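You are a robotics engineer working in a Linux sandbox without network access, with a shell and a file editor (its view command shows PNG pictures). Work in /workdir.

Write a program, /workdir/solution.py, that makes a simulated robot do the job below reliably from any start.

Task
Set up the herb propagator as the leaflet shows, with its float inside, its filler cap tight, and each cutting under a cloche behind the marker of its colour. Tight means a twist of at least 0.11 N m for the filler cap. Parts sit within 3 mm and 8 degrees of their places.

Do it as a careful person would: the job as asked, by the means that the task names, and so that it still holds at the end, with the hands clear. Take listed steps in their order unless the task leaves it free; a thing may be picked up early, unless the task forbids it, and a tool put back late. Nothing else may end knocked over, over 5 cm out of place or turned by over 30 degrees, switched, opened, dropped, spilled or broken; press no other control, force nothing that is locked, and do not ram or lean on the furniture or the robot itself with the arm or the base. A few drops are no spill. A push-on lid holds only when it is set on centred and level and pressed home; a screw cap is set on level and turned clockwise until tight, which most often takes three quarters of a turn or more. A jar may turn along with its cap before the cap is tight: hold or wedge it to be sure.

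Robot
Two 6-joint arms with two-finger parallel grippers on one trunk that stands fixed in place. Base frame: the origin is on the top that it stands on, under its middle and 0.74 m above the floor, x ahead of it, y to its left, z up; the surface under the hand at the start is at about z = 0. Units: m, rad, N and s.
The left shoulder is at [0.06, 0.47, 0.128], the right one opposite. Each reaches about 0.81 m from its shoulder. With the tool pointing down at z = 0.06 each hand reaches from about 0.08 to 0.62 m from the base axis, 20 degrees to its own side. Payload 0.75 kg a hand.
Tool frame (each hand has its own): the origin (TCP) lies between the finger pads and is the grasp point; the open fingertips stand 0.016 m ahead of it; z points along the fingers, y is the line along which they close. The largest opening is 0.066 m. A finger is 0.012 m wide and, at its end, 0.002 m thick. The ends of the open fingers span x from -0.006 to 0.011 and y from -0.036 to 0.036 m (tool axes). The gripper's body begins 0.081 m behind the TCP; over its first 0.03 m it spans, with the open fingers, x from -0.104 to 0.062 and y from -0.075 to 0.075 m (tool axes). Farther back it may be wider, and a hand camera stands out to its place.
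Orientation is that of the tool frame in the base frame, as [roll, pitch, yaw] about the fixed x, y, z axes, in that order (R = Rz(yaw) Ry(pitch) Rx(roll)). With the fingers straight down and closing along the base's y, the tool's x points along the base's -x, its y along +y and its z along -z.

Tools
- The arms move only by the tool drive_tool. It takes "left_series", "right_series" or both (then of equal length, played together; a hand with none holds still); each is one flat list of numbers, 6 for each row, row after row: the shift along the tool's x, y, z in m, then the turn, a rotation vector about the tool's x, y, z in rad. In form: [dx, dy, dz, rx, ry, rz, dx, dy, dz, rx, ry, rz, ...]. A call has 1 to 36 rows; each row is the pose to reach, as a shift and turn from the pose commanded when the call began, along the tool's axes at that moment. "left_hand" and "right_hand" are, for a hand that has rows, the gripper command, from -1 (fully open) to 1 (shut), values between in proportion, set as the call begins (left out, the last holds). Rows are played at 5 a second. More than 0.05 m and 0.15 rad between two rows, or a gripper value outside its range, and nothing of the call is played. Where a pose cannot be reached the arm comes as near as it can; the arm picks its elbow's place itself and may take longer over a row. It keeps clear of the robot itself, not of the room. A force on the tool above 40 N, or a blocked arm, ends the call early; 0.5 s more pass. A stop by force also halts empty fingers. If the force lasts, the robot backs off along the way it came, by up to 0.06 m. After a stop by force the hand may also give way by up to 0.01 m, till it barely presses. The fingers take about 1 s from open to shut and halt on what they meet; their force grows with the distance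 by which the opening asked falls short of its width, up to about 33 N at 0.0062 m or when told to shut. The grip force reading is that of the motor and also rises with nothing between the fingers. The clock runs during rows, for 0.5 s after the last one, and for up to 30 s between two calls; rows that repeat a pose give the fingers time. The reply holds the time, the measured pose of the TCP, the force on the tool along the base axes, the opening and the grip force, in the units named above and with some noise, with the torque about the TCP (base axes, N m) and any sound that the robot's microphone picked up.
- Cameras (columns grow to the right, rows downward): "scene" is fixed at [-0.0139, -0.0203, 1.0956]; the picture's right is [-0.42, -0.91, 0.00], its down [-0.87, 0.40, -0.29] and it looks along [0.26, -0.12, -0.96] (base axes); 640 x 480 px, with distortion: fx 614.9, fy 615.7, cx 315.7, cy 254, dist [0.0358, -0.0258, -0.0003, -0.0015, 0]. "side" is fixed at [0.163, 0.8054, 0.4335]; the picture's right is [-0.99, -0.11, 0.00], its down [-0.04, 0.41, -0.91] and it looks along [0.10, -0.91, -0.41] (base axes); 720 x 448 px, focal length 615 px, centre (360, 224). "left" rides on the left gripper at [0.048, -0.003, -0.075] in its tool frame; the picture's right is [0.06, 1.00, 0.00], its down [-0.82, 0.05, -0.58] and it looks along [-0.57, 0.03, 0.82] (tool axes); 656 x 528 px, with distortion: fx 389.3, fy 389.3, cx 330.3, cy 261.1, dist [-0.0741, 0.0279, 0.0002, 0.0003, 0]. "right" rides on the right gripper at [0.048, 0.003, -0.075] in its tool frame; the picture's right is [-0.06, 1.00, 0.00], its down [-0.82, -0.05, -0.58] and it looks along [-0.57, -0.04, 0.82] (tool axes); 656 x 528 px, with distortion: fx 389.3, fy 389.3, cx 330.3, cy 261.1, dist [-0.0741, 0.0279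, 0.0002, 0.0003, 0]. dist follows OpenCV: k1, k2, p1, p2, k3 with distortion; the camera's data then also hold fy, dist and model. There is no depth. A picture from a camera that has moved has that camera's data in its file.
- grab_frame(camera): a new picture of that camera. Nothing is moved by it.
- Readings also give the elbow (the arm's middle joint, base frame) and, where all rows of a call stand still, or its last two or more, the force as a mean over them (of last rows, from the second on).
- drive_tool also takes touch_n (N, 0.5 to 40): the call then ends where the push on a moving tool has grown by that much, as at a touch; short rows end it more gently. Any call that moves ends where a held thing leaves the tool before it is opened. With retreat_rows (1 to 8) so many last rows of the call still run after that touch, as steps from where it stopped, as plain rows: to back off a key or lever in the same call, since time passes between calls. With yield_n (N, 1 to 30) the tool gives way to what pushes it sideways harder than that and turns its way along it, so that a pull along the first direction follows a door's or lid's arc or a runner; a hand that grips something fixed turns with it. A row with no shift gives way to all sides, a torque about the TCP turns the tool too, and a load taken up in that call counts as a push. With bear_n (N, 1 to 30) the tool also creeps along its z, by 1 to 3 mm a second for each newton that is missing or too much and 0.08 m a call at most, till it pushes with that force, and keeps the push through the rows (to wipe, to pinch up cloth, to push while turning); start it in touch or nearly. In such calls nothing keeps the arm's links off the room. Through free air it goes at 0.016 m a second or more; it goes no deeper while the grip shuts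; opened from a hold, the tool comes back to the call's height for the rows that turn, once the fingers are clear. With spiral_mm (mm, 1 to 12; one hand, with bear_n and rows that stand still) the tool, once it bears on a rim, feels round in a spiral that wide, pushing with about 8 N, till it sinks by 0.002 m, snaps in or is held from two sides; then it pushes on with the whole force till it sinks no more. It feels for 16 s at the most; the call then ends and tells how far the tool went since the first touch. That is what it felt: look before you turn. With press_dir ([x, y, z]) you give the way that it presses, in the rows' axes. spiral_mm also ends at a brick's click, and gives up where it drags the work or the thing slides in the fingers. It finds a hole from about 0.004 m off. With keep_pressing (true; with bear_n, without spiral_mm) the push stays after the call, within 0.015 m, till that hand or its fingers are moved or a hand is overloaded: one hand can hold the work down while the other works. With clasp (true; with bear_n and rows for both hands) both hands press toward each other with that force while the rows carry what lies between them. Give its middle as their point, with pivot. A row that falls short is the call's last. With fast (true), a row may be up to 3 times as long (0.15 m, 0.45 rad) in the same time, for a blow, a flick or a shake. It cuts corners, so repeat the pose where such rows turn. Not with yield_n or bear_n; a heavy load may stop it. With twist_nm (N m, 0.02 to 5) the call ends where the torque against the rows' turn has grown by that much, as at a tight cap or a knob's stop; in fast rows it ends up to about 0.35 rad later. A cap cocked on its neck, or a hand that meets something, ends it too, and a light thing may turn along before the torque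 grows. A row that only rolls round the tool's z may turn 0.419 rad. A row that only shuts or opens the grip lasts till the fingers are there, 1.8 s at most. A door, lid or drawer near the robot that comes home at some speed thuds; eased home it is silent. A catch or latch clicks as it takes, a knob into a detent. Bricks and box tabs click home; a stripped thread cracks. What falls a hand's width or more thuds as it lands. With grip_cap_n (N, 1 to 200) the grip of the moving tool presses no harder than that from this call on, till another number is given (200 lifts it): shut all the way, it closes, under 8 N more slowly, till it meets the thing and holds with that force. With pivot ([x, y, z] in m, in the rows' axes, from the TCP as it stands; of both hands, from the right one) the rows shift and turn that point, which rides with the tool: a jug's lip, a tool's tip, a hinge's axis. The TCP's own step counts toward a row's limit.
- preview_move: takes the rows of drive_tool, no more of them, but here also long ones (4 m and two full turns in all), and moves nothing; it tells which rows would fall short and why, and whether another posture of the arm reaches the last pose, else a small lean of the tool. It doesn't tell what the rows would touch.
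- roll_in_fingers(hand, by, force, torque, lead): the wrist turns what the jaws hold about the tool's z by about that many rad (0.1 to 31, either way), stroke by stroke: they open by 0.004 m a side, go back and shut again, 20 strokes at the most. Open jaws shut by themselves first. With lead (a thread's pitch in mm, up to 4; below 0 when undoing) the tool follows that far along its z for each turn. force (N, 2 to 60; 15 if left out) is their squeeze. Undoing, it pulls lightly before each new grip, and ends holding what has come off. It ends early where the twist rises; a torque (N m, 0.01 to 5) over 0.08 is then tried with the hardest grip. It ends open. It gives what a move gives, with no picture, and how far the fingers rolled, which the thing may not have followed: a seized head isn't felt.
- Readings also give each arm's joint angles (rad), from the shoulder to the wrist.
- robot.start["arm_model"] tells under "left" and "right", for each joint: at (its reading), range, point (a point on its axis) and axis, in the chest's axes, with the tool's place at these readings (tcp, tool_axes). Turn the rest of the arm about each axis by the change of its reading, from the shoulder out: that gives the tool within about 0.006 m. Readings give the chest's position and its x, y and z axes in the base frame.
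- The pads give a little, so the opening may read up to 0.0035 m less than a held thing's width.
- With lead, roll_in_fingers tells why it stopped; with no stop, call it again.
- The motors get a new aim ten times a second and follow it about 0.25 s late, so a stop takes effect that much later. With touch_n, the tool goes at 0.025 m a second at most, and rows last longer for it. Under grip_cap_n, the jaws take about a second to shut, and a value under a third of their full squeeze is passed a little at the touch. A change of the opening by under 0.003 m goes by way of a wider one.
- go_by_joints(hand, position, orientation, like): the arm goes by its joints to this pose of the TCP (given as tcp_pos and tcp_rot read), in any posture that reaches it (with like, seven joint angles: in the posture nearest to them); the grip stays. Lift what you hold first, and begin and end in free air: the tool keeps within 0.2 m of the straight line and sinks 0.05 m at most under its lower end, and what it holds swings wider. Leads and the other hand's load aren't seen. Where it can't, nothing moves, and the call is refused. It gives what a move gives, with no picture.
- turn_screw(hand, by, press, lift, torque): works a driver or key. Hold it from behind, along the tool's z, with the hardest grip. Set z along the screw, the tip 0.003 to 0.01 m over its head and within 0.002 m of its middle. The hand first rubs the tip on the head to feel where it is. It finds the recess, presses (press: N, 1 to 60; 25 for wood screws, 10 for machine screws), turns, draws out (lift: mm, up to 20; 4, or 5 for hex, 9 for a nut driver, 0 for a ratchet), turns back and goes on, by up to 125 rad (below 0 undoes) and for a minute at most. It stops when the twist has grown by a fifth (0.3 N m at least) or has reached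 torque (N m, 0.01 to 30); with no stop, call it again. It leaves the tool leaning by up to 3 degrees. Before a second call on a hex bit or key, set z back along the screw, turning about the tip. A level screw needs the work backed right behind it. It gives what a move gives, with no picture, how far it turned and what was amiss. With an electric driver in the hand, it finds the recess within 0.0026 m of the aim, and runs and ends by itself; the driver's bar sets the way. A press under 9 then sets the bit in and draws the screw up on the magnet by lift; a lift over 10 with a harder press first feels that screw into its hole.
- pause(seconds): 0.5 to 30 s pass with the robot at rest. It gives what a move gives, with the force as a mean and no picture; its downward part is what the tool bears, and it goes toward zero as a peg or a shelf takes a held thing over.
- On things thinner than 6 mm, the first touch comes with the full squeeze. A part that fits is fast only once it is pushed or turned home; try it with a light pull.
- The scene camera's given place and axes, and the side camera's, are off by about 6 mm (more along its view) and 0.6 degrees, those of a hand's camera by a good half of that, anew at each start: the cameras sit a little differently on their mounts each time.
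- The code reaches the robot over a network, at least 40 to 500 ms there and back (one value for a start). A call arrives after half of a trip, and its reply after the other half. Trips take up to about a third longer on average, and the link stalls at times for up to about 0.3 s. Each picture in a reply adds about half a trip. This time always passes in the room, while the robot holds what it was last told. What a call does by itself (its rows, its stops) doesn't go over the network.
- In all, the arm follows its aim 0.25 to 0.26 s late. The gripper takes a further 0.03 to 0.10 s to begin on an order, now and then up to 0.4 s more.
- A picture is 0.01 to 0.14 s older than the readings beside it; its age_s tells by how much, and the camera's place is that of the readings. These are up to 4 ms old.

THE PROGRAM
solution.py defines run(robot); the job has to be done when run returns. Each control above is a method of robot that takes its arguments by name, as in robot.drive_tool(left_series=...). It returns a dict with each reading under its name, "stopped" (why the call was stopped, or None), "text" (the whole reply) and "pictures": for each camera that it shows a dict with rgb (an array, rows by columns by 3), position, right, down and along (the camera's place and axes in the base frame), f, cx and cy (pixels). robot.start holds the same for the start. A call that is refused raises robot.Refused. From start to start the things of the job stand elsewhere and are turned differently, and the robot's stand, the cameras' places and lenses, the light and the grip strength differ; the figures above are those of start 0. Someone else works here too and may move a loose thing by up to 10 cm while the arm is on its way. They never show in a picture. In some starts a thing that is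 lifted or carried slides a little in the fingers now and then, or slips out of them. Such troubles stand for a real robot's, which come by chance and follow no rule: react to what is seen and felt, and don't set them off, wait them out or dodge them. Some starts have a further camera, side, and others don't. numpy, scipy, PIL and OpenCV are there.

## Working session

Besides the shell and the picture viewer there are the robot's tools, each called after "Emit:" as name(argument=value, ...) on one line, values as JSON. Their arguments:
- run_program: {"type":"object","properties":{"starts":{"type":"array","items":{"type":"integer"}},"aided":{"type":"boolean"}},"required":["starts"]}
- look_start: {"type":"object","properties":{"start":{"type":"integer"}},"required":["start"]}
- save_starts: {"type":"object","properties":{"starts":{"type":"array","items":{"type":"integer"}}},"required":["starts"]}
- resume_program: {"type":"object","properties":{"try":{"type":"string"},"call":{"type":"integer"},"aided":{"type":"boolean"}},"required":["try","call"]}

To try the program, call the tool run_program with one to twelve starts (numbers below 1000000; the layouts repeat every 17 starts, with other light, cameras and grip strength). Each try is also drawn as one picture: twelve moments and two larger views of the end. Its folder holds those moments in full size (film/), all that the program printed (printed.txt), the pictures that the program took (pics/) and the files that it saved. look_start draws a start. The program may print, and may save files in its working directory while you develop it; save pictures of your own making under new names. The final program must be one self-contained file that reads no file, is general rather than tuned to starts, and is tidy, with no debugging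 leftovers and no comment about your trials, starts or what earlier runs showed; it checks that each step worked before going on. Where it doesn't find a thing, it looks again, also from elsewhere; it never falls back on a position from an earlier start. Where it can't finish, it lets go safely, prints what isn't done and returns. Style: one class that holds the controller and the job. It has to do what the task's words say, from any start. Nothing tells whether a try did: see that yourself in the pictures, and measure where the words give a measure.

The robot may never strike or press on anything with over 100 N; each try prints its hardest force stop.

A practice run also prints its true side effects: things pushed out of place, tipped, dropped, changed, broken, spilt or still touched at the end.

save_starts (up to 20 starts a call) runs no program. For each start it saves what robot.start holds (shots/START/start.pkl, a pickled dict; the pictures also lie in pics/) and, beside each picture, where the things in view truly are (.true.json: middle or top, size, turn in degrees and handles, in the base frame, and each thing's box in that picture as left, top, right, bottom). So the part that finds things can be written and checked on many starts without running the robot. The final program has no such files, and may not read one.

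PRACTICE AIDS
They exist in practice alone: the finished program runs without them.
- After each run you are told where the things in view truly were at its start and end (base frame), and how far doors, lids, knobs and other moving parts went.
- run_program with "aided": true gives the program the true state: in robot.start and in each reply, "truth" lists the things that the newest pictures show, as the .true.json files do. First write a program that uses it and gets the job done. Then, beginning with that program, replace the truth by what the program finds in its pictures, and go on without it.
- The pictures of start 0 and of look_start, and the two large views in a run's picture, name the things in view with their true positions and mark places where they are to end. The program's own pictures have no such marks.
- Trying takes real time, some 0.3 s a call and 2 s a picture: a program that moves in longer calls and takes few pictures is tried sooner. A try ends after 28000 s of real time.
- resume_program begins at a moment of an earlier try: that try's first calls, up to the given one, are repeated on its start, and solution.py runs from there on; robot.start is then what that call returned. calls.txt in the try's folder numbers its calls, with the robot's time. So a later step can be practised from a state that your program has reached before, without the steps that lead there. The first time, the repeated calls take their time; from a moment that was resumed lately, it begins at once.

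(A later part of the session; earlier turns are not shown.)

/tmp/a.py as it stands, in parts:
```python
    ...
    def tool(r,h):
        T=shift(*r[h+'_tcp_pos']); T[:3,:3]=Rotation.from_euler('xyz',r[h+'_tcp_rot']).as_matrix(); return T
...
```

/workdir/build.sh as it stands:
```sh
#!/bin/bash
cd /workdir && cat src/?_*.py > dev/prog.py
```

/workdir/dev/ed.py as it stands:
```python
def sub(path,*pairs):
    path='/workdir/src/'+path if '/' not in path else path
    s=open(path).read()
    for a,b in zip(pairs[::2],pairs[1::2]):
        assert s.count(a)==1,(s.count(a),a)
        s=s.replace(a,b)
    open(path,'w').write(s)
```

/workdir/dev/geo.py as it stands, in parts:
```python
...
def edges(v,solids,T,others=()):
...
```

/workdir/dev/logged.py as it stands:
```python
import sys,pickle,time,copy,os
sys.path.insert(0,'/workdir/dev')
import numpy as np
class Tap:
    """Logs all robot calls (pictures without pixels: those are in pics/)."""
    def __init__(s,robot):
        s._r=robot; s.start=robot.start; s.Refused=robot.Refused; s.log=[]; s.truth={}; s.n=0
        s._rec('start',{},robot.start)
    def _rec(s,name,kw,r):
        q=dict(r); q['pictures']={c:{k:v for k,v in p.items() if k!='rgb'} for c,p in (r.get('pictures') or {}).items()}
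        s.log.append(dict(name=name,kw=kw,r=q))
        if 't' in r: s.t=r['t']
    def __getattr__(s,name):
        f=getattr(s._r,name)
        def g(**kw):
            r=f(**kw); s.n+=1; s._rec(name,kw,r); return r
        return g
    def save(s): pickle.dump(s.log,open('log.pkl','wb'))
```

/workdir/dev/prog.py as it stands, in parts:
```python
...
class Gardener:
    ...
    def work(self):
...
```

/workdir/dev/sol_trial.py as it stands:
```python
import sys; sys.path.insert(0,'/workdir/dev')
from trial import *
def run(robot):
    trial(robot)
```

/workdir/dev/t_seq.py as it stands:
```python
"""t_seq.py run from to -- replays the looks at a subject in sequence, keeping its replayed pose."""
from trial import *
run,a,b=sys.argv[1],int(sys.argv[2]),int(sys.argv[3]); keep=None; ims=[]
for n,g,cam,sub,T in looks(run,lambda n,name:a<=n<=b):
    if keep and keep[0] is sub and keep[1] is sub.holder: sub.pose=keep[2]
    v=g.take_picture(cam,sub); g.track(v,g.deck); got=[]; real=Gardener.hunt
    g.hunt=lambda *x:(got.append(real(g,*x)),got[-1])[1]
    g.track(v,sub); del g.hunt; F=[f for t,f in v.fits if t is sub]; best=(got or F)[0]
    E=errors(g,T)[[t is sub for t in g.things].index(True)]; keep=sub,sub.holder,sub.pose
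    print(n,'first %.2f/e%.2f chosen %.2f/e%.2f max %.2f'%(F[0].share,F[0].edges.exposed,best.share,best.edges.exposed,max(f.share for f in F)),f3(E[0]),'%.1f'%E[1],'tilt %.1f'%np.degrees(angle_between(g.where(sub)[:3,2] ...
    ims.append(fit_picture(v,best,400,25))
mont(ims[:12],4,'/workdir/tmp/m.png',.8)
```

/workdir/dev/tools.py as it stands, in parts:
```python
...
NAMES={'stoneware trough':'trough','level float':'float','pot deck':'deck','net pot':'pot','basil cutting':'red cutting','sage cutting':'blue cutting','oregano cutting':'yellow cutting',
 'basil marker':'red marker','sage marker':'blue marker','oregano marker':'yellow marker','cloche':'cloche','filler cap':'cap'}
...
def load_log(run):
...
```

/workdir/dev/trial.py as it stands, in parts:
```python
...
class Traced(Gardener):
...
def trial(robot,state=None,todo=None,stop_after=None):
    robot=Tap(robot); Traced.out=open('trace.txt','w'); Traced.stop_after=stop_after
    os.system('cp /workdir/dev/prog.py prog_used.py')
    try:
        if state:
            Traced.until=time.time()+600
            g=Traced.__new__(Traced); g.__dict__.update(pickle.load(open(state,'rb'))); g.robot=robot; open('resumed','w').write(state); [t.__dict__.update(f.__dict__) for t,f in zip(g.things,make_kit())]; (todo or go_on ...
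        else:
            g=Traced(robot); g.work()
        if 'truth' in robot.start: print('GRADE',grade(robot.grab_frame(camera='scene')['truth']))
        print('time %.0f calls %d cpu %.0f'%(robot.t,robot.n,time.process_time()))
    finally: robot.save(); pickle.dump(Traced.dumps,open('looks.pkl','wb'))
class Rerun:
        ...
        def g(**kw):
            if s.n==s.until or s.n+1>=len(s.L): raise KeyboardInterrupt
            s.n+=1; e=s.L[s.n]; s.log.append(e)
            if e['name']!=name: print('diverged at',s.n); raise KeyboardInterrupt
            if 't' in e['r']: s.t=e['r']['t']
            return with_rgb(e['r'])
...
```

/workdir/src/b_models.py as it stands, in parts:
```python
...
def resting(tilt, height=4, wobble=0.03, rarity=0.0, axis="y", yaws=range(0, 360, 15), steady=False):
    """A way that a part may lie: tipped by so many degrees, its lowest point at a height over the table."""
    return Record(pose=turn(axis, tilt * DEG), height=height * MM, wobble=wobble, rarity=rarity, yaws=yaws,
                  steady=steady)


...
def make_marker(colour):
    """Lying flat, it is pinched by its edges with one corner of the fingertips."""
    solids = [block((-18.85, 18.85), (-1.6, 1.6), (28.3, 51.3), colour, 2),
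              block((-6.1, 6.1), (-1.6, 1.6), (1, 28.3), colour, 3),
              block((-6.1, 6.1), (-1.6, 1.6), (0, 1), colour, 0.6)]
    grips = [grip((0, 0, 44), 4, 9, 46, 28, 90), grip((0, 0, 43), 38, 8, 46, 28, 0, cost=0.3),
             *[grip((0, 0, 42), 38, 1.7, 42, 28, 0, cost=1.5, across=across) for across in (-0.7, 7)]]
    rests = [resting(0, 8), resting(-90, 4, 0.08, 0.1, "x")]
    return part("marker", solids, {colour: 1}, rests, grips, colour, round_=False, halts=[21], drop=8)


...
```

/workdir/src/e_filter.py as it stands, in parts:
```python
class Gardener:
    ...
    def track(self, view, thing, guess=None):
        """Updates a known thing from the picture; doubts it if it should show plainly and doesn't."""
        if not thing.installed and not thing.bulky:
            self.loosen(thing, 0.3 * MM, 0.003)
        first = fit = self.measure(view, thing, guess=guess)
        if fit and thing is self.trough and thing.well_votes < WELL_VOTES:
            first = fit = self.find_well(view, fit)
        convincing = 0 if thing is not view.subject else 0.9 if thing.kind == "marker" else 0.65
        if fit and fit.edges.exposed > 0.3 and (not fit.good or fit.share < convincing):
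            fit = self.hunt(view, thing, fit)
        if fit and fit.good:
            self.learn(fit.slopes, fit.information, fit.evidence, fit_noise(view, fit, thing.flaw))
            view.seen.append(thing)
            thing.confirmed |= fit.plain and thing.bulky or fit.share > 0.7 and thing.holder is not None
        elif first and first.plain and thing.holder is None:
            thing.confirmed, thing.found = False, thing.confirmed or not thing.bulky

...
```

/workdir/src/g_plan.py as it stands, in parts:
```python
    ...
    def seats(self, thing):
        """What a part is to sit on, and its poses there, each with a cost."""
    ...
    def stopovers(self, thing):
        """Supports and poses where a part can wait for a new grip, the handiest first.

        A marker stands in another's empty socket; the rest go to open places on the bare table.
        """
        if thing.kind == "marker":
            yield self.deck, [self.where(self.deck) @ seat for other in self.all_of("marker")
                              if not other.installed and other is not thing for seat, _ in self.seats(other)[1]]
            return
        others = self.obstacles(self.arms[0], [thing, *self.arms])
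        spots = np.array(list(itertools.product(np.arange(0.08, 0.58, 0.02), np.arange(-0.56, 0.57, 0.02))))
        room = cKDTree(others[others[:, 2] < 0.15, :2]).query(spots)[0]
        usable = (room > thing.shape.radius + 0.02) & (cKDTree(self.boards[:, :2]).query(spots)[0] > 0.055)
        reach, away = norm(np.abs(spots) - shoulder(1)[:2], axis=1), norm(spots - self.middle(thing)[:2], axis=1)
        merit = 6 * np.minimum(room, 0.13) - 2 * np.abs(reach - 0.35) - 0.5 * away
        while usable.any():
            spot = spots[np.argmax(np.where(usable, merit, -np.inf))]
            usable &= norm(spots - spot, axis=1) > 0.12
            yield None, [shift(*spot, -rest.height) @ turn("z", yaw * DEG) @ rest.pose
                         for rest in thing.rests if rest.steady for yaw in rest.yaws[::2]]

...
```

Emit:
resume_program(try="028_start108", call=857, aided=true)

```text
start 108: the program ran to its end; ended at 1390 s after 139 calls; force stops 0; side effects: none; picture: runs/032_start108/film.png
truly, at the start (base frame, m): stoneware trough middle [0.261, 0.05, 0.031], turned 112.0 degrees; level float middle [0.221, 0.418, 0.048], turned -89.0 degrees; pot deck middle [0.398, 0.335, 0.034], turned -89.0 degrees; net pot middle [0.2, -0.439, 0.024], turned 113.0 degrees; basil cutting middle [0.335, -0.32, 0.047], turned -90.0 degrees; basil marker middle [0.245, -0.24, 0.034], turned -90.0 degrees; cloche middle [0.253, 0.345, 0.051], turned -89.0 degrees; net pot middle [0.549, -0.253, 0.024], turned -29.0 degrees; sage cutting middle [0.335, -0.16, 0.047], turned -90.0 degrees; sage marker middle [0.245, -0.315, 0.034], turned -90.0 degrees; cloche middle [0.214, 0.252, 0.051], turned -89.0 degrees; net pot middle [0.42, -0.231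, 0.032], turned -150.0 degrees; oregano cutting middle [0.335, -0.24, 0.047], turned -90.0 degrees; oregano marker middle [0.245, -0.165, 0.034], turned -90.0 degrees; cloche middle [0.302, 0.259, 0.051], turned -89.0 degrees; filler cap middle [0.281, 0.418, 0.016], turned -89.0 degrees
truly, at the end (base frame, m): stoneware trough middle [0.262, 0.049, 0.031], turned 112.0 degrees; level float middle [0.276, 0.096, 0.046], turned -133.0 degrees; pot deck middle [0.262, 0.05, 0.072], turned 112.0 degrees; net pot middle [0.216, 0.112, 0.056], turned -61.0 degrees; basil cutting middle [0.272, -0.027, 0.091], turned -34.0 degrees; basil marker middle [0.327, -0.004, 0.094], turned 112.0 degrees; cloche middle [0.244, 0.043, 0.111], turned -117.0 degrees; net pot middle [0.244, 0.043, 0.056], turned -68.0 degrees; sage cutting middle [0.244, 0.044, 0.091], turned 40.0 degrees; sage marker middle [0.298, 0.065, 0.094], turned 112.0 degrees; cloche middle [0.216, 0.112, 0.111], turned -98.0 degrees; net pot middle [0.273, -0.027, 0.056], turned -124.0 degrees; oregano cutting middle [0.215, 0.112, 0.091], turned -104.0 degrees; oregano marker middle [0.269, 0.133, 0.094], turned 112.0 degrees; cloche middle [0.274, -0.027, 0.111], turned -115.0 degrees; filler cap middle [0.308, 0.028, 0.085], turned -16.0 degrees
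The propagator is set up.
GRADE yellow marker 2.5/5
time 1390 calls 139 cpu 80
```

```bash
cd /workdir/dev; python - <<'EOF'
from ed import sub
sub('b_models.py','''resting(-90, 4, 0.08, 0.1, "x")''','''resting(-90, 4, 0.08, 0.1, "x", steady=True)''')
sub('g_plan.py','''self.seats(other)[1]]
            return
''','''self.seats(other)[1]]
''','''        A marker stands in another's empty socket; the rest go to open places on the bare table.
''','''        These are open places on the bare table and, for a marker, first the others' empty sockets.
''')
EOF
../build.sh; cp sol_trial.py ../solution.py; python t_seq.py 028_start114 709 764
```

```text
709 first 0.87/e0.78 chosen 0.87/e0.78 max 0.87 [3.3 -0.4 -0.3] -0.2 tilt 0.8
712 first 0.82/e0.94 chosen 0.82/e0.94 max 0.87 [3.6 0.5 -0.5] -0.2 tilt 0.8
718 first 0.77/e0.68 chosen 0.97/e0.76 max 0.97 [4.2 -0.6 -1.4] 3.7 tilt 4.7
722 first 0.95/e0.62 chosen 0.95/e0.62 max 0.95 [3.8 -0.8 -1.6] -4.4 tilt 0.6
728 first 0.82/e1.00 chosen 0.82/e1.00 max 0.88 [2.7 -0.4 -1.9] -1.9 tilt 3.1
730 first 0.72/e0.66 chosen 0.94/e0.70 max 0.95 [4.5 0.2 -1.1] 0.6 tilt 2.6
739 first 0.94/e0.62 chosen 0.94/e0.62 max 0.94 [3.7 -0.4 -1.7] -4.2 tilt 0.8
745 first 0.72/e0.99 chosen 0.89/e0.98 max 0.89 [3.6 -0.1 -0.8] 0.8 tilt 6.8
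748 first 0.85/e0.63 chosen 0.85/e0.63 max 0.94 [3.8 0.3 -1.4] -0.7 tilt 0.3
754 first 0.84/e0.61 chosen 0.84/e0.61 max 0.95 [3.1 -0.0 -1.4] -0.4 tilt 4.6
760 first 0.90/e0.99 chosen 0.90/e0.99 max 0.90 [3.4 -0.0 -0.5] 0.4 tilt 5.4
764 first 0.84/e0.65 chosen 0.84/e0.65 max 0.95 [3.5 0.2 -0.8] 0.2 tilt 2.2
```

View /workdir/tmp/m.png

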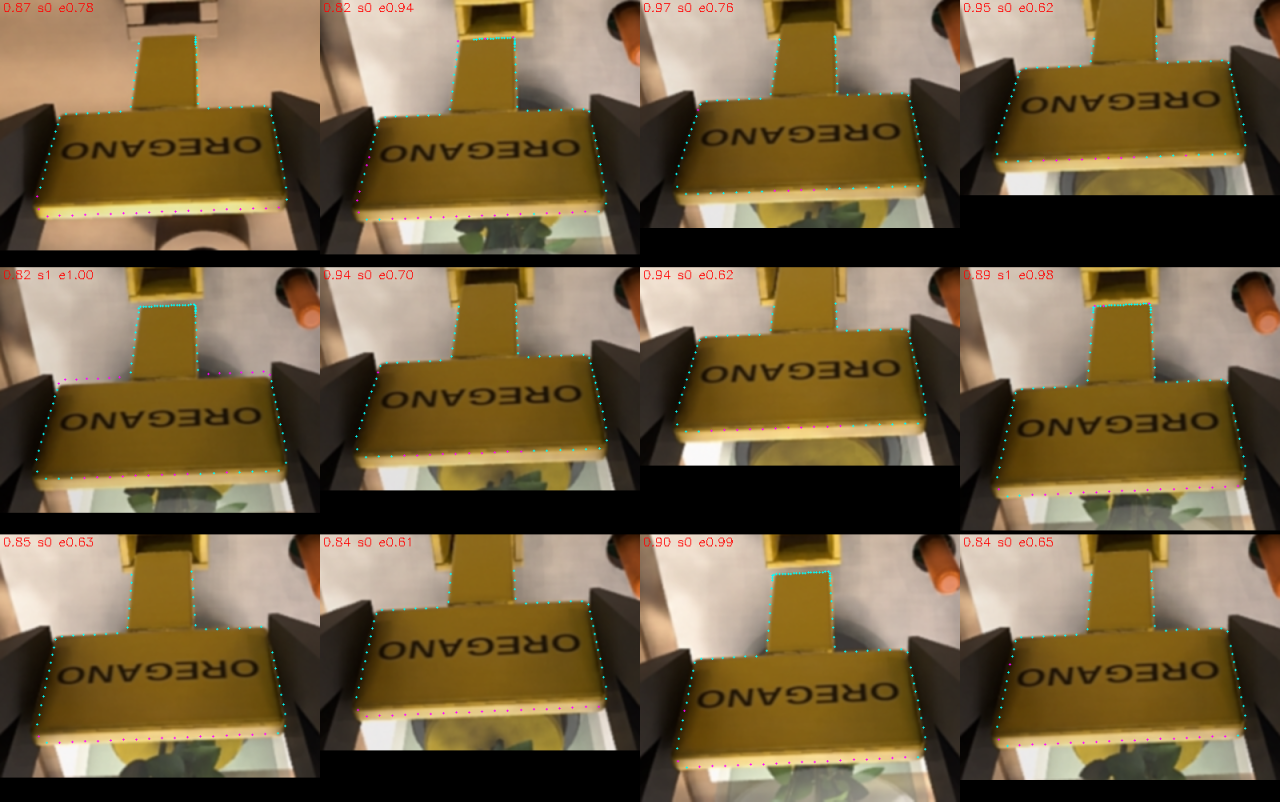

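```bash
cd /workdir/dev; python - <<'EOF'
from ed import sub
sub('e_filter.py','''        convincing = 0 if thing is not view.subject else 0.9 if thing.kind == "marker" else 0.65
''','''        fussy = thing.kind == "marker" and fit and (fit.edges.exposed > 0.85 or not thing.holder)
        convincing = 0 if thing is not view.subject else 0.9 if fussy else 0.65
''')
sub('/workdir/dev/trial.py','''            g=Traced(robot); g.work()''','''            Traced.until=time.time()+3000; g=Traced(robot); g.work()''')
EOF
../build.sh; python t_seq.py 028_start114 709 722;  python t_seq.py 028_start108 825 836; python lint.py; cat ../solution.py
```

```text
709 first 0.87/e0.78 chosen 0.87/e0.78 max 0.87 [3.3 -0.4 -0.3] -0.2 tilt 0.8
712 first 0.82/e0.94 chosen 0.82/e0.94 max 0.87 [3.6 0.5 -0.5] -0.2 tilt 0.8
718 first 0.77/e0.68 chosen 0.77/e0.68 max 0.77 [3.6 -0.5 -1.0] -0.9 tilt 0.1
722 first 0.87/e0.60 chosen 0.87/e0.60 max 0.87 [3.1 -0.6 -0.7] 0.7 tilt 5.7
825 first 0.85/e0.72 chosen 0.85/e0.72 max 0.85 [2.7 2.4 0.4] 0.1 tilt 1.1
828 first 0.51/e1.00 chosen 0.76/e1.00 max 0.79 [0.3 3.4 0.6] 0.0 tilt 1.0
830 first 0.77/e0.68 chosen 0.77/e0.68 max 0.77 [0.2 3.6 0.7] 0.2 tilt 0.2
836 first 0.77/e0.62 chosen 0.77/e0.62 max 0.77 [0.4 3.6 0.7] 0.0 tilt 4.0
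unused function run
unused function __init__
import sys; sys.path.insert(0,'/workdir/dev')
from trial import *
def run(robot):
    trial(robot)
```

Emit:
run_program(starts=[142,147,128,129,131,133,135,139], aided=true)

```text
start 142: the program ran to its end; ended at 1272 s after 795 calls; force stops 0; side effects: none; picture: runs/033_start142/film.png
truly, at the start (base frame, m): stoneware trough middle [0.261, 0.05, 0.031], turned 112.0 degrees; level float middle [0.221, 0.418, 0.048], turned -89.0 degrees; pot deck middle [0.398, 0.335, 0.034], turned -89.0 degrees; net pot middle [0.2, -0.438, 0.024], turned 113.0 degrees; basil cutting middle [0.335, -0.32, 0.047], turned -90.0 degrees; basil marker middle [0.245, -0.24, 0.034], turned -90.0 degrees; cloche middle [0.252, 0.345, 0.051], turned -89.0 degrees; net pot middle [0.549, -0.253, 0.024], turned -29.0 degrees; sage cutting middle [0.335, -0.16, 0.047], turned -90.0 degrees; sage marker middle [0.245, -0.315, 0.034], turned -90.0 degrees; cloche middle [0.214, 0.252, 0.051], turned -89.0 degrees; net pot middle [0.42, -0.231, 0.032], turned -149.0 degrees; oregano cutting middle [0.335, -0.239, 0.047], turned -90.0 degrees; oregano marker middle [0.245, -0.165, 0.034], turned -90.0 degrees; cloche middle [0.302, 0.259, 0.051], turned -89.0 degrees; filler cap middle [0.281, 0.419, 0.016], turned -89.0 degrees
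truly, at the end (base frame, m): stoneware trough middle [0.261, 0.05, 0.031], turned 112.0 degrees; level float middle [0.274, 0.096, 0.046], turned -132.0 degrees; pot deck middle [0.261, 0.049, 0.072], turned 112.0 degrees; net pot middle [0.215, 0.112, 0.056], turned 38.0 degrees; basil cutting middle [0.272, -0.028, 0.091], turned -37.0 degrees; basil marker middle [0.327, -0.005, 0.094], turned 112.0 degrees; cloche middle [0.215, 0.112, 0.111], turned -131.0 degrees; net pot middle [0.242, 0.042, 0.056], turned 119.0 degrees; sage cutting middle [0.242, 0.042, 0.091], turned -167.0 degrees; sage marker middle [0.296, 0.064, 0.094], turned 112.0 degrees; cloche middle [0.243, 0.042, 0.111], turned -92.0 degrees; net pot middle [0.272, -0.028, 0.056], turned -116.0 degrees; oregano cutting middle [0.214, 0.111, 0.091], turned 140.0 degrees; oregano marker middle [0.27, 0.134, 0.094], turned 112.0 degrees; cloche middle [0.272, -0.028, 0.111], turned -100.0 degrees; filler cap middle [0.306, 0.027, 0.085], turned -10.0 degrees
The propagator is set up.
GRADE blue marker 2.1/6
time 1271 calls 795 cpu 155

start 147: the program ran to its end; ended at 2607 s after 1518 calls; force stops 0; side effects: none; picture: runs/033_start147/film.png
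truly, at the start (base frame, m): stoneware trough middle [0.32, 0.04, 0.031], turned -84.0 degrees; level float middle [0.173, 0.414, 0.048], turned -86.0 degrees; pot deck middle [0.353, 0.34, 0.034], turned -86.0 degrees; net pot middle [0.094, -0.244, 0.021], turned 96.0 degrees; basil cutting middle [0.285, -0.32, 0.047], turned -90.0 degrees; basil marker middle [0.195, -0.24, 0.034], turned -90.0 degrees; cloche middle [0.189, 0.337, 0.051], turned 8.0 degrees; net pot middle [0.145, -0.036, 0.024], turned 139.0 degrees; sage cutting middle [0.285, -0.16, 0.047], turned -90.0 degrees; sage marker middle [0.195, -0.315, 0.034], turned -90.0 degrees; cloche middle [0.173, 0.248, 0.051], turned -86.0 degrees; net pot middle [0.277, -0.429, 0.021], turned -34.0 degrees; oregano cutting middle [0.285, -0.239, 0.047], turned -90.0 degrees; oregano marker middle [0.195, -0.165, 0.034], turned -90.0 degrees; cloche middle [0.261, 0.259, 0.051], turned -86.0 degrees; filler cap middle [0.233, 0.417, 0.016], turned -86.0 degrees
truly, at the end (base frame, m): stoneware trough middle [0.321, 0.04, 0.031], turned -84.0 degrees; level float middle [0.296, 0.0, 0.046], turned 179.0 degrees; pot deck middle [0.321, 0.04, 0.072], turned -85.0 degrees; net pot middle [0.341, 0.041, 0.056], turned 79.0 degrees; basil cutting middle [0.331, 0.116, 0.091], turned -129.0 degrees; basil marker middle [0.276, 0.11, 0.094], turned -85.0 degrees; cloche middle [0.341, 0.041, 0.111], turned 7.0 degrees; net pot middle [0.331, 0.116, 0.056], turned -48.0 degrees; sage cutting middle [0.34, 0.041, 0.091], turned 104.0 degrees; sage marker middle [0.28, 0.035, 0.094], turned -85.0 degrees; cloche middle [0.332, 0.116, 0.111], turned -72.0 degrees; net pot middle [0.347, -0.032, 0.056],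 turned 178.0 degrees; oregano cutting middle [0.347, -0.031, 0.091], turned -139.0 degrees; oregano marker middle [0.288, -0.039, 0.094], turned -85.0 degrees; cloche middle [0.347, -0.031, 0.111], turned -65.0 degrees; filler cap middle [0.283, 0.074, 0.085], turned -158.0 degrees
The propagator is set up.
GRADE pot 2.4/0, red cutting 2.4/0, red marker 1.9/6, yellow cutting 2.1/0, cloche 2.1/0
time 2606 calls 1518 cpu 480

start 128: the program ran to its end; ended at 1150 s after 795 calls; force stops 0; side effects: none; picture: runs/033_start128/film.png
truly, at the start (base frame, m): stoneware trough middle [0.237, -0.038, 0.031], turned -14.0 degrees; level float middle [0.226, 0.325, 0.048], turned -90.0 degrees; pot deck middle [0.401, 0.24, 0.034], turned -90.0 degrees; net pot middle [0.589, -0.307, 0.024], turned 0.0 degrees; basil cutting middle [0.308, -0.378, 0.047], turned -122.0 degrees; basil marker middle [0.229, -0.282, 0.034], turned -97.0 degrees; cloche middle [0.256, 0.252, 0.051], turned -90.0 degrees; net pot middle [0.186, -0.252, 0.032], turned -95.0 degrees; sage cutting middle [0.328, -0.214, 0.047], turned -97.0 degrees; sage marker middle [0.22, -0.357, 0.034], turned -97.0 degrees; cloche middle [0.216, 0.16, 0.051], turned -90.0 degrees; net pot middle [0.508, -0.352, 0.024], turned -146.0 degrees; oregano cutting middle [0.318, -0.293, 0.047], turned -97.0 degrees; oregano marker middle [0.238, -0.208, 0.034], turned -97.0 degrees; cloche middle [0.304, 0.165, 0.051], turned -90.0 degrees; filler cap middle [0.297, 0.326, 0.016], turned -144.0 degrees
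truly, at the end (base frame, m): stoneware trough middle [0.236, -0.04, 0.031], turned -13.0 degrees; level float middle [0.266, -0.078, 0.046], turned -25.0 degrees; pot deck middle [0.236, -0.04, 0.072], turned -13.0 degrees; net pot middle [0.313, -0.038, 0.056], turned 113.0 degrees; basil cutting middle [0.167, -0.004, 0.091], turned -60.0 degrees; basil marker middle [0.153, -0.063, 0.094], turned -13.0 degrees; cloche middle [0.169, -0.005, 0.111], turned -113.0 degrees; net pot middle [0.24, -0.022, 0.056], turned -67.0 degrees; sage cutting middle [0.24, -0.021, 0.091], turned -117.0 degrees; sage marker middle [0.227, -0.079, 0.094], turned -13.0 degrees; cloche middle [0.313, -0.039, 0.111], turned -97.0 degrees; net pot middle [0.168, -0.004, 0.056], turned -80.0 degrees; oregano cutting middle [0.312, -0.039, 0.091], turned -91.0 degrees; oregano marker middle [0.3, -0.096, 0.094], turned -13.0 degrees; cloche middle [0.24, -0.021, 0.111], turned -104.0 degrees; filler cap middle [0.192, -0.064, 0.085], turned -66.0 degrees
The propagator is set up.
GRADE all within 2 mm
time 1149 calls 795 cpu 232

start 129: the program ran to its end; ended at 1047 s after 792 calls; force stops 0; side effects: none; picture: runs/033_start129/film.png
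truly, at the start (base frame, m): stoneware trough middle [0.276, 0.022, 0.031], turned 177.0 degrees; level float middle [0.163, 0.347, 0.048], turned -84.0 degrees; pot deck middle [0.346, 0.28, 0.034], turned -84.0 degrees; net pot middle [0.2, -0.096, 0.024], turned 99.0 degrees; basil cutting middle [0.285, -0.37, 0.047], turned -90.0 degrees; basil marker middle [0.195, -0.29, 0.034], turned -90.0 degrees; cloche middle [0.2, 0.277, 0.051], turned -84.0 degrees; net pot middle [0.366, -0.101, 0.024], turned -42.0 degrees; sage cutting middle [0.285, -0.21, 0.047], turned -90.0 degrees; sage marker middle [0.195, -0.365, 0.034], turned -90.0 degrees; cloche middle [0.17, 0.182, 0.051], turned -84.0 degrees; net pot middle [0.088, -0.308, 0.021], turned -105.0 degrees; oregano cutting middle [0.285, -0.29, 0.047], turned -90.0 degrees; oregano marker middle [0.195, -0.215, 0.034], turned -90.0 degrees; cloche middle [0.257, 0.195, 0.051], turned -84.0 degrees; filler cap middle [0.223, 0.353, 0.016], turned -84.0 degrees
truly, at the end (base frame, m): stoneware trough middle [0.277, 0.021, 0.031], turned 176.0 degrees; level float middle [0.241, 0.052, 0.046], turned -108.0 degrees; pot deck middle [0.276, 0.02, 0.072], turned 176.0 degrees; net pot middle [0.35, -0.005, 0.056], turned 131.0 degrees; basil cutting middle [0.346, -0.003, 0.094], turned 49.0 degrees; basil marker middle [0.353, 0.056, 0.094], turned 176.0 degrees; cloche middle [0.275, 0.0, 0.111], turned -94.0 degrees; net pot middle [0.275, 0.001, 0.056], turned -81.0 degrees; sage cutting middle [0.275, 0.0, 0.091], turned -77.0 degrees; sage marker middle [0.278, 0.06, 0.094], turned 176.0 degrees; cloche middle [0.2, 0.006, 0.111], turned -79.0 degrees; net pot middle [0.2, 0.006, 0.056], turned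 65.0 degrees; oregano cutting middle [0.2, 0.007, 0.091], turned 17.0 degrees; oregano marker middle [0.203, 0.065, 0.094], turned 176.0 degrees; cloche middle [0.351, -0.004, 0.111], turned -82.0 degrees; filler cap middle [0.316, 0.051, 0.085], turned -48.0 degrees
The propagator is set up.
GRADE red cutting 4.8/18
time 1047 calls 792 cpu 179

start 131: the program ran to its end; ended at 3180 s after 1328 calls; force stops 0; side effects: prop float on the floor; picture: runs/033_start131/film.png
truly, at the start (base frame, m): stoneware trough middle [0.257, -0.004, 0.031], turned -91.0 degrees; level float middle [0.235, 0.365, 0.048], turned -90.0 degrees; pot deck middle [0.41, 0.28, 0.034], turned -90.0 degrees; net pot middle [0.139, -0.239, 0.021], turned -49.0 degrees; basil cutting middle [0.335, -0.37, 0.047], turned -91.0 degrees; basil marker middle [0.245, -0.29, 0.034], turned -90.0 degrees; cloche middle [0.265, 0.292, 0.051], turned -90.0 degrees; net pot middle [0.093, -0.327, 0.024], turned -14.0 degrees; sage cutting middle [0.335, -0.21, 0.047], turned -90.0 degrees; sage marker middle [0.245, -0.365, 0.034], turned -90.0 degrees; cloche middle [0.225, 0.2, 0.051], turned -90.0 degrees; net pot middle [0.436, 0.068, 0.024], turned 20.0 degrees; oregano cutting middle [0.369, -0.348, 0.026], turned 35.0 degrees; oregano marker middle [0.245, -0.215, 0.034], turned -90.0 degrees; cloche middle [0.313, 0.205, 0.051], turned -90.0 degrees; filler cap middle [0.295, 0.365, 0.016], turned -90.0 degrees
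truly, at the end (base frame, m): stoneware trough middle [0.257, -0.004, 0.031], turned -91.0 degrees; level float middle [0.104, 0.707, -0.726], turned 160.0 degrees; pot deck middle [0.41, 0.28, 0.034], turned -90.0 degrees; net pot middle [0.139, -0.239, 0.021], turned -49.0 degrees; basil cutting middle [0.335, -0.37, 0.047], turned -91.0 degrees; basil marker middle [0.245, -0.29, 0.034], turned -90.0 degrees; cloche middle [0.265, 0.292, 0.051], turned -90.0 degrees; net pot middle [0.093, -0.327, 0.024], turned -14.0 degrees; sage cutting middle [0.335, -0.21, 0.047], turned -90.0 degrees; sage marker middle [0.245, -0.365, 0.034], turned -90.0 degrees; cloche middle [0.225, 0.2, 0.051], turned -90.0 degrees; net pot middle [0.436, 0.068, 0.024], turned 20.0 degrees; oregano cutting middle [0.369, -0.348, 0.026], turned 35.0 degrees; oregano marker middle [0.245, -0.215, 0.034], turned -90.0 degrees; cloche middle [0.313, 0.205, 0.051], turned -90.0 degrees; filler cap middle [0.295, 0.365, 0.016], turned -90.0 degrees
Not done: put the float in, put the deck in, put t
GRADE deck 324.8/0, float 1081.9/91, cap 98.9/0, pot 287.1/0, red cutting 731.1/0, cloche 177.1/0, red marker 657.4/0, pot 212.2/0, blue cutting 499.0/0, cloche 139.9/0, blue marker 657.4/0, pot 137.3/0, yellow cutting 556.9/102, cloche 118.1/0, yellow marker 438.8/0
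time 3180 calls 1328 cpu 695

start 133: the program ran to its end; ended at 1738 s after 891 calls; force stops 0; side effects: none; picture: runs/033_start133/film.png
truly, at the start (base frame, m): stoneware trough middle [0.181, 0.048, 0.031], turned 92.0 degrees; level float middle [0.22, 0.41, 0.048], turned -88.0 degrees; pot deck middle [0.397, 0.33, 0.034], turned -88.0 degrees; net pot middle [0.562, -0.326, 0.024], turned -71.0 degrees; basil cutting middle [0.326, -0.308, 0.047], turned -92.0 degrees; basil marker middle [0.239, -0.224, 0.034], turned -92.0 degrees; cloche middle [0.252, 0.337, 0.051], turned -88.0 degrees; net pot middle [0.115, -0.235, 0.024], turned 40.0 degrees; sage cutting middle [0.332, -0.148, 0.047], turned -92.0 degrees; sage marker middle [0.237, -0.299, 0.034], turned -92.0 degrees; cloche middle [0.215, 0.244, 0.051], turned -88.0 degrees; net pot middle [0.438, -0.256, 0.032], turned 163.0 degrees; oregano cutting middle [0.329, -0.227, 0.047], turned -92.0 degrees; oregano marker middle [0.242, -0.15, 0.034], turned -92.0 degrees; cloche middle [0.302, 0.252, 0.051], turned -88.0 degrees; filler cap middle [0.298, 0.403, 0.016], turned -11.0 degrees
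truly, at the end (base frame, m): stoneware trough middle [0.181, 0.047, 0.031], turned 91.0 degrees; level float middle [0.21, 0.086, 0.046], turned -138.0 degrees; pot deck middle [0.18, 0.048, 0.072], turned 92.0 degrees; net pot middle [0.159, 0.123, 0.056], turned -44.0 degrees; basil cutting middle [0.162, -0.027, 0.091], turned -53.0 degrees; basil marker middle [0.239, -0.225, 0.034], turned -92.0 degrees; cloche middle [0.161, 0.047, 0.111], turned -129.0 degrees; net pot middle [0.163, -0.027, 0.056], turned -2.0 degrees; sage cutting middle [0.161, 0.047, 0.091], turned -78.0 degrees; sage marker middle [0.303, -0.156, 0.018], turned -22.0 degrees; cloche middle [0.159, 0.122, 0.111], turned -95.0 degrees; net pot middle [0.162, 0.047, 0.056], turned -85.0 degrees; oregano cutting middle [0.159, 0.122, 0.091], turned 125.0 degrees; oregano marker middle [0.219, 0.124, 0.094], turned 92.0 degrees; cloche middle [0.163, -0.027, 0.111], turned -130.0 degrees; filler cap middle [0.215, 0.011, 0.085], turned 42.0 degrees
Not done: put the red marker in, put the blue mark
GRADE red marker 208.9/0, blue marker 234.2/77
time 1738 calls 891 cpu 597

start 135: the program ran to its end; ended at 1191 s after 964 calls; force stops 0; side effects: none; picture: runs/033_start135/film.png
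truly, at the start (base frame, m): stoneware trough middle [0.265, 0.021, 0.031], turned -165.0 degrees; level float middle [0.23, 0.411, 0.048], turned -91.0 degrees; pot deck middle [0.404, 0.322, 0.034], turned -91.0 degrees; net pot middle [0.448, -0.156, 0.032], turned 98.0 degrees; basil cutting middle [0.335, -0.32, 0.047], turned -90.0 degrees; basil marker middle [0.245, -0.24, 0.034], turned -90.0 degrees; cloche middle [0.259, 0.337, 0.051], turned -91.0 degrees; net pot middle [0.142, -0.287, 0.021], turned -94.0 degrees; sage cutting middle [0.335, -0.16, 0.047], turned -90.0 degrees; sage marker middle [0.245, -0.315, 0.034], turned -90.0 degrees; cloche middle [0.217, 0.246, 0.051], turned -91.0 degrees; net pot middle [0.534, -0.238, 0.021], turned 46.0 degrees; oregano cutting middle [0.335, -0.239, 0.047], turned -90.0 degrees; oregano marker middle [0.245, -0.165, 0.034], turned -90.0 degrees; cloche middle [0.305, 0.249, 0.051], turned -91.0 degrees; filler cap middle [0.29, 0.41, 0.016], turned -91.0 degrees
truly, at the end (base frame, m): stoneware trough middle [0.265, 0.021, 0.031], turned -165.0 degrees; level float middle [0.221, 0.039, 0.046], turned 41.0 degrees; pot deck middle [0.264, 0.021, 0.072], turned -165.0 degrees; net pot middle [0.342, 0.022, 0.056], turned 153.0 degrees; basil cutting middle [0.341, 0.022, 0.091], turned -120.0 degrees; basil marker middle [0.326, 0.08, 0.094], turned -165.0 degrees; cloche middle [0.197, -0.019, 0.111], turned -129.0 degrees; net pot middle [0.27, 0.002, 0.056], turned 161.0 degrees; sage cutting middle [0.269, 0.001, 0.091], turned -88.0 degrees; sage marker middle [0.253, 0.059, 0.094], turned -164.0 degrees; cloche middle [0.341, 0.022, 0.111], turned -91.0 degrees; net pot middle [0.197,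 -0.018, 0.056], turned 46.0 degrees; oregano cutting middle [0.197, -0.017, 0.091], turned -63.0 degrees; oregano marker middle [0.182, 0.04, 0.094], turned -165.0 degrees; cloche middle [0.271, 0.001, 0.111], turned -122.0 degrees; filler cap middle [0.291, 0.063, 0.085], turned -12.0 degrees
The propagator is set up.
GRADE cloche 2.7/0, cloche 2.3/0
time 1191 calls 964 cpu 160

start 139: the program ran to its end; ended at 1377 s after 875 calls; force stops 0; side effects: none; picture: runs/033_start139/film.png
truly, at the start (base frame, m): stoneware trough middle [0.332, -0.051, 0.031], turned -93.0 degrees; level float middle [0.222, 0.317, 0.048], turned -90.0 degrees; pot deck middle [0.4, 0.353, 0.027], turned -77.0 degrees; net pot middle [0.529, -0.396, 0.024], turned -123.0 degrees; basil cutting middle [0.308, -0.415, 0.047], turned -90.0 degrees; basil marker middle [0.218, -0.335, 0.034], turned -90.0 degrees; cloche middle [0.252, 0.245, 0.051], turned -90.0 degrees; net pot middle [0.192, -0.112, 0.024], turned 124.0 degrees; sage cutting middle [0.308, -0.255, 0.047], turned -90.0 degrees; sage marker middle [0.218, -0.41, 0.034], turned -90.0 degrees; cloche middle [0.212, 0.152, 0.051], turned -90.0 degrees; net pot middle [0.427, -0.527, 0.021], turned -5.0 degrees; oregano cutting middle [0.308, -0.335, 0.047], turned -90.0 degrees; oregano marker middle [0.218, -0.26, 0.034], turned -90.0 degrees; cloche middle [0.3, 0.158, 0.051], turned -90.0 degrees; filler cap middle [0.282, 0.318, 0.016], turned -90.0 degrees
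truly, at the end (base frame, m): stoneware trough middle [0.332, -0.052, 0.031], turned -93.0 degrees; level float middle [0.304, -0.088, 0.047], turned -106.0 degrees; pot deck middle [0.34, -0.053, 0.076], turned -94.0 degrees; net pot middle [0.359, -0.054, 0.061], turned -14.0 degrees; basil cutting middle [0.361, 0.021, 0.096], turned 36.0 degrees; basil marker middle [0.302, 0.026, 0.095], turned -94.0 degrees; cloche middle [0.361, 0.023, 0.116], turned -106.0 degrees; net pot middle [0.364, 0.021, 0.061], turned -136.0 degrees; sage cutting middle [0.357, -0.054, 0.096], turned -75.0 degrees; sage marker middle [0.297, -0.05, 0.095], turned -94.0 degrees; cloche middle [0.356, -0.054, 0.116], turned -44.0 degrees; net pot middle [0.356, -0.129, 0.061], turned -178.0 degrees; oregano cutting middle [0.353, -0.128, 0.096], turned -77.0 degrees; oregano marker middle [0.293, -0.125, 0.095], turned -94.0 degrees; cloche middle [0.351, -0.129, 0.116], turned -151.0 degrees; filler cap middle [0.308, -0.013, 0.086], turned -15.0 degrees
The propagator is set up.
GRADE deck 9.0/4, float 4.0/7, cap 3.1/4, red cutting 3.4/4, cloche 4.2/4, red marker 4.7/9, blue cutting 2.2/4, cloche 3.1/4, blue marker 4.3/9, pot 2.5/4, cloche 2.9/4, yellow marker 3.5/4
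time 1376 calls 875 cpu 180
```

```bash
cd /workdir; cat > dev/sum.sh <<'EOF'
#!/bin/bash
# sum.sh NNN : setbacks of all tries of a run
for d in /workdir/runs/$1_*; do echo "${d##*/}: $(grep TROUBLE $d/trace.txt | sed -E 's/^ *([0-9]+) .*TROUBLE (Setback: )?(the )?/\1 /; s/arm.s move was cut short.*left the tool.*/SLIP/' | uniq -c -f1 | sed -E 's/^ *1 //; s/^ +([0-9]+) /\1x /' | cut -c1-${2:-60} | head -${3:-16} | tr '\n' '|')"; done
EOF
cat > dev/tr.sh <<'EOF'
#!/bin/bash
# tr.sh run from to
awk -v a=$2 -v b=$3 '$1>=a && $1<=b' /workdir/runs/$1/trace.txt | sed -E 's/^ *([0-9]+) +[0-9.]+ +/\1 /; s/(([a-z]+ )?[a-z]+):([0-9][^ ]+ )(\1:[^ ]+ ?)+/\1:\3.. /g' | cut -c1-${4:-140}
EOF
dev/sum.sh 033;  dev/tr.sh 033_start139 0 900 150 | grep -E "PLAN (float|deck|cap)|VERIFY (float|deck|cap)"
```

```text
033_start128: 43 float isn't where it was.|76 float doesn't go into its place.|149 cap isn't where it was.|794 The propagator is set up.|
033_start129: 428 yellow cutting doesn't go into its place.|791 The propagator is set up.|
033_start131: 69 left SLIP|29x 143 float isn't to be seen.|1327 Not done: put the float in, put the deck in, put the ca|
033_start133: 677 right SLIP|29x 683 no hand can bring the blue marker to its place.|890 Not done: put the red marker in, put the blue marker in,|
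033_start135: 52 left SLIP|2x 606 cloche doesn't sit right.|963 The propagator is set up.|
033_start139: 243 pot doesn't sit right.|497 red cutting doesn't go into its place.|645 cloche doesn't sit right.|698 cloche isn't where it was.|874 The propagator is set up.|
033_start142: 214 pot isn't where it was.|309 right arm would fall short.|794 The propagator is set up.|
033_start147: 37 left arm would fall short.|2x 61 left SLIP|102 fingers met something on their way to the float.|138 float isn't to be seen.|2x 162 fingers met something on their way to the float.|214 float isn't to be seen.|234 fingers met something on their way to the float.|2x 272 float isn't to be seen.|2x 339 fingers met something on their way to the float.|3x 392 float isn't to be seen.|501 float isn't where it was.|523 float has swung in the fingers.|2x 582 float isn't to be seen.|833 pot isn't where it was.|2x 1014 yellow cutting doesn't go into its place.|1269 cloche doesn't sit right.|
32 PLAN float left (0, -20, 0) 0.2 seat [220 319 48]
68 VERIFY float True [37.8 -29.9 5.6] rot [-0.2 -0.3 73.6]
70 PLAN deck left (0, 10, 1) 1.0 seat [397 356 30]
106 VERIFY deck True [0.0 -0.5 67.5] rot [-0.0 -0.1 0.1]
108 PLAN cap left (0, -10, 0) 0.1 seat [280 320 15]
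143 VERIFY cap True [-37.3 -33.7 14.3] rot [-2.1 -0.1 168.2]
```

```bash
cd /workdir/dev; cat > hist.py <<'EOF'
"""hist.py run name [from to] -- when the true pose of a thing changed."""
from trial import *
run,name=sys.argv[1:3]; a,b=(map(int,sys.argv[3:5]) if len(sys.argv)>3 else (0,9999)); last=None
for n,e in enumerate(load_log(run)):
    T=e['r'].get('truth') if e['name']=='grab_frame' else None
    if T and a<=n<=b:
        T=T['things'] if isinstance(T,dict) else T
        for x in T:
            if NAMES.get(x['name'])==name:
                v=np.r_[np.array(x['centre'])*1e3,x['tilt'],x['yaw']]
                if last is None or abs(v-last).max()>1.5: print(n,v.round(),end='; '); last=v
print()
EOF
python hist.py 033_start139 deck; python hist.py 033_start129 "red cutting"; python hist.py 033_start131 float; ./tr.sh 033_start131 52 75 | cut -c1-150
```

```text
5 [400. 353.  27.   5. -77.]; 85 [397. 352.  55.   5. -77.]; 88 [330. -52. 121.   0. -92.]; 92 [331. -51. 101.   0. -92.]; 101 [332. -51.  72.   0. -92.]; 194 [335. -53.  75.   4. -95.]; 203 [339. -51.  75.   4. -92.]; 236 [341. -53.  76.   4. -93.]; 376 [339. -54.  76.   4. -94.]; 
5 [ 285. -370.   47.    0.  -90.]; 469 [ 283. -369.   76.    0.  -90.]; 472 [350.  -3. 143.   1.  38.]; 476 [350.  -4. 123.   0.  37.]; 481 [350.  -3. 104.   1.  37.]; 493 [344.  -3.  95.  18.  49.]; 549 [346.  -3.  94.  17.  49.]; 
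5 [235. 365.  48.   0. -90.]; 66 [234. 367.  77.   1. -90.]; 73 [ 104.  707. -726.   91.  160.]; 
53 look#21 left  deck:0.97/s1/e0.39 float:0.85/s0/e1.00 chg[0.1 -0.0 0.1] tilt0.2 ERR[0.9 2.4 -1.7]0
54 step l z111.0 miss [-1.0 -0.2 0.1] 0.1 F [0.0 -0.2 0.4] w17.7 g0
55 step l z109.6 miss [-0.6 -0.7 -1.3] 0.2 F [-2.1 0.2 -1.6] w17.7 g0
56 step l z110.3 miss [0.4 0.2 -0.5] 0.3 F [-0.2 -0.4 -1.9] w17.7 g0
57 look#22 left  deck:0.97/s0/e0.38 float:0.92/s0/e1.00 chg[0.1 -0.1 0.1] tilt0.3 ERR[1.0 2.3 -1.5]0
58 step l z106.3 miss [-0.5 0.8 0.5] 0.2 F [0.3 0.4 0.9] w17.7 g0
59 step l z101.2 miss [-0.8 -0.9 -0.6] 0.2 F [0.1 0.1 1.5] w17.7 g0
60 step l z96.8 miss [0.3 0.3 0.2] 0.2 F [1.1 0.3 1.9] w17.7 g0
61 step l z92.1 miss [-0.6 0.0 -0.2] 0.3 F [-0.3 0.4 2.0] w17.7 g0
62 step l z88.1 miss [-0.2 -0.4 0.5] 0.1 F [0.2 -0.6 1.3] w17.7 g0
63 step l z87.0 miss [-0.1 -0.7 -0.0] 0.1 F [-0.5 -0.9 2.6] w17.7 g0
63 advance left -0.0
64 fingers 0.0 -> 6.9 g23
65 step l z114.3 miss [-0.9 1.4 -1.2] 0.4 F [0.5 0.5 -1.9] w6.9 g23
66 look#23 left  deck:0.98/s0/e0.22 float:0.89/s1/e0.91 chg[0.7 -0.4 0.2] tilt0.2 ERR[1.6 1.4 -1.5]-1
67 ! drive_tool stopped in row 11 (left hand): the held thing left the tool; the commanded pose is now the measured one ['heard: thud'] 
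68 ! go_by_joints None ['heard: thud'] 
69 ! go_by_joints None ['heard: thud'] 
69 TROUBLE Setback: the left arm's move was cut short (stopped in row 11 (left hand): the held thing left the tool).
69 == SNAP put the float in cpu 58
72 travel l [241 313 271] w66.1
73 look#24 left  trough:0.92/s0/e0.43 deck:0.97/s1/e0.83
74 travel l [299 558 251] w66.1
75 travel r [306 -281 172] w66.0
```

```bash
cd /workdir/dev; ./tr.sh 033_start139 178 208 150; ./tr.sh 033_start129 472 497 150
```

```text
178 fingers 0.0 -> 28.3 g25
180 fingers 40.0 -> 40.3 g0
182 look#42 left  deck:0.90/s2/e0.23 cap:1.00/s0/e1.00 chg[0.9 -0.3 0.2] tilt1.9 ERR[0.2 2.7 -0.4]2
183 step l z95.5 miss [-0.3 -0.2 -2.3] 0.4 F [3.0 -5.3 0.6] w40.3 g0
184 step l z98.3 miss [-0.4 0.4 0.5] 0.6 F [3.3 -3.9 0.4] w40.3 g0
185 step l z100.0 miss [0.2 -0.1 2.2] 0.5 F [-2.1 4.6 -0.4] w40.3 g0
186 step l z97.7 miss [-0.4 0.0 -0.1] 0.6 F [-1.8 4.8 -0.7] w40.3 g0
187 step l z97.1 miss [0.5 -0.2 -0.7] 0.3 F [2.9 -6.1 0.0] w40.3 g0
188 fingers 0.0 -> 28.5 g25
189 ! drive_tool stopped in row 25 (left hand): the torque grew by the amount asked; the commanded pose is now the measured one [] 
192 fingers 40.0 -> 40.3 g0
194 look#43 left  deck:0.21/s4/e0.23X cap:1.00/s9/e1.00 chg[2.7 0.6 1.3] tilt1.9 ERR[-0.1 2.3 -0.3]-2
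195 step l z99.8 miss [0.1 0.0 1.9] 0.2 F [-1.6 4.2 -1.1] w40.3 g0
196 fingers 0.0 -> 28.4 g24
197 ! drive_tool stopped in row 3 (left hand): the torque grew by the amount asked; the commanded pose is now the measured one [] 
200 fingers 40.0 -> 39.9 g0
201 step l z159.9 miss [-0.5 0.7 0.9] 0.3 F [-0.5 -0.5 -0.6] w39.9 g0
202 travel l [342 20 129] w66.1
203 look#44 left  deck:0.44/s12/e0.46X .. cap:0.98/s3/e1.00 chg[1.7 0.0 -0.6] tilt2.0 ERR[-0.4 2.4 -0.9]-2
204 travel l [279 11 143] w66.1
205 look#45 left  deck:0.33/s10/e0.51X .. cap:1.00/s1/e0.88 chg[0.5 0.2 0.7] tilt2.0 ERR[0.2 2.6 -0.2]-2
205 == SNAP put the pot in cpu 47
207 PLAN pot left (0, -10, 0) 0.2 seat [192 -110 24]
208 travel l [188 -99 114] w59.2
472 look#100 right  deck:0.97/s2/e0.49 red cutting:0.65/s0/e1.00 .. chg[-0.0 0.1 -0.1] tilt0.4 ERR[0.2 -0.7 0.1]-1
473 step r z127.3 miss [0.6 1.2 1.5] 0.5 F [2.7 4.9 0.3] w37.2 g16
474 step r z124.3 miss [0.6 -0.3 -1.5] 0.3 F [1.3 2.8 0.5] w37.2 g16
475 step r z126.5 miss [-0.3 0.4 0.7] 0.2 F [-0.2 0.3 -1.7] w37.2 g16
476 look#101 right  deck:0.98/s1/e0.43 red cutting:0.65/s0/e1.00 .. chg[0.1 -0.0 0.1] tilt0.3 ERR[-0.1 0.1 -0.6]0
477 step r z125.5 miss [0.0 1.0 3.4] 0.5 F [3.1 6.1 0.0] w37.2 g16
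478 step r z120.7 miss [0.1 -0.8 -0.4] 0.3 F [-0.4 -0.7 1.0] w37.2 g16
479 step r z115.3 miss [0.3 -0.6 -0.9] 0.3 F [0.9 0.8 1.0] w37.2 g16
480 step r z108.4 miss [-0.5 0.6 -2.4] 0.2 F [3.2 5.9 0.5] w37.2 g16
480 advance left -2.3
481 look#102 right  deck:0.97/s0/e0.29 red cutting:0.68/s0/e1.00 chg[0.0 -0.0 -0.1] tilt0.4 ERR[-0.4 -0.7 0.2]-1
482 step r z110.5 miss [-0.6 0.1 0.6] 0.2 F [-0.7 -0.6 -1.8] w37.2 g16
483 step r z110.8 miss [0.3 -1.0 0.9] 0.2 F [0.9 -0.6 -0.8] w37.2 g16
484 step r z110.6 miss [0.6 0.2 0.8] 0.3 F [0.0 -0.2 1.2] w37.2 g16
485 step r z109.1 miss [-0.0 0.4 -0.8] 0.2 F [1.4 1.3 0.5] w37.2 g16
486 step r z111.0 miss [-0.2 0.5 1.1] 0.2 F [-2.0 -4.4 -1.4] w37.2 g16
487 step r z108.6 miss [0.3 1.0 2.1] 0.5 F [0.4 0.3 1.4] w37.2 g15
488 step r z102.2 miss [-0.4 -0.6 -1.9] 0.2 F [0.2 0.8 0.7] w37.2 g16
489 step r z99.1 miss [-0.2 0.4 1.4] 0.5 F [0.0 0.3 1.0] w37.2 g16
490 step r z96.1 miss [-0.6 1.1 1.5] 0.5 F [0.6 1.7 9.3] w37.2 g16
490 advance left 1.8
491 fingers 47.2 -> 46.7 g0
492 step r z152.1 miss [-0.7 -2.5 -2.3] 0.4 F [0.5 0.0 -1.8] w47.2 g0
493 look#103 right  deck:0.98/s6/e0.61 red cutting:0.62/s1/e1.00 .. pot:0.29/s0/e0.78X chg[-0.2 -1.2 0.0] tilt1.1 ERR[5.3 -1.3 -3.2]-17
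494 travel r [365 -16 172] w66.0
495 look#104 right  deck:0.80/s1/e0.51 red cutting:0.59/s0/e1.00 .. chg[0.0 -0.2 -0.2] tilt1.2 ERR[5.3 -1.5 -3.4]-17
495 VERIFY red cutting True [-75.2 18.9 -13.9] rot [-0.0 1.0 -48.0]
495 == SNAP put the cloche in cpu 125
497 PLAN cloche left (0, -20, 0) 0.2 seat [256 195 51]
```

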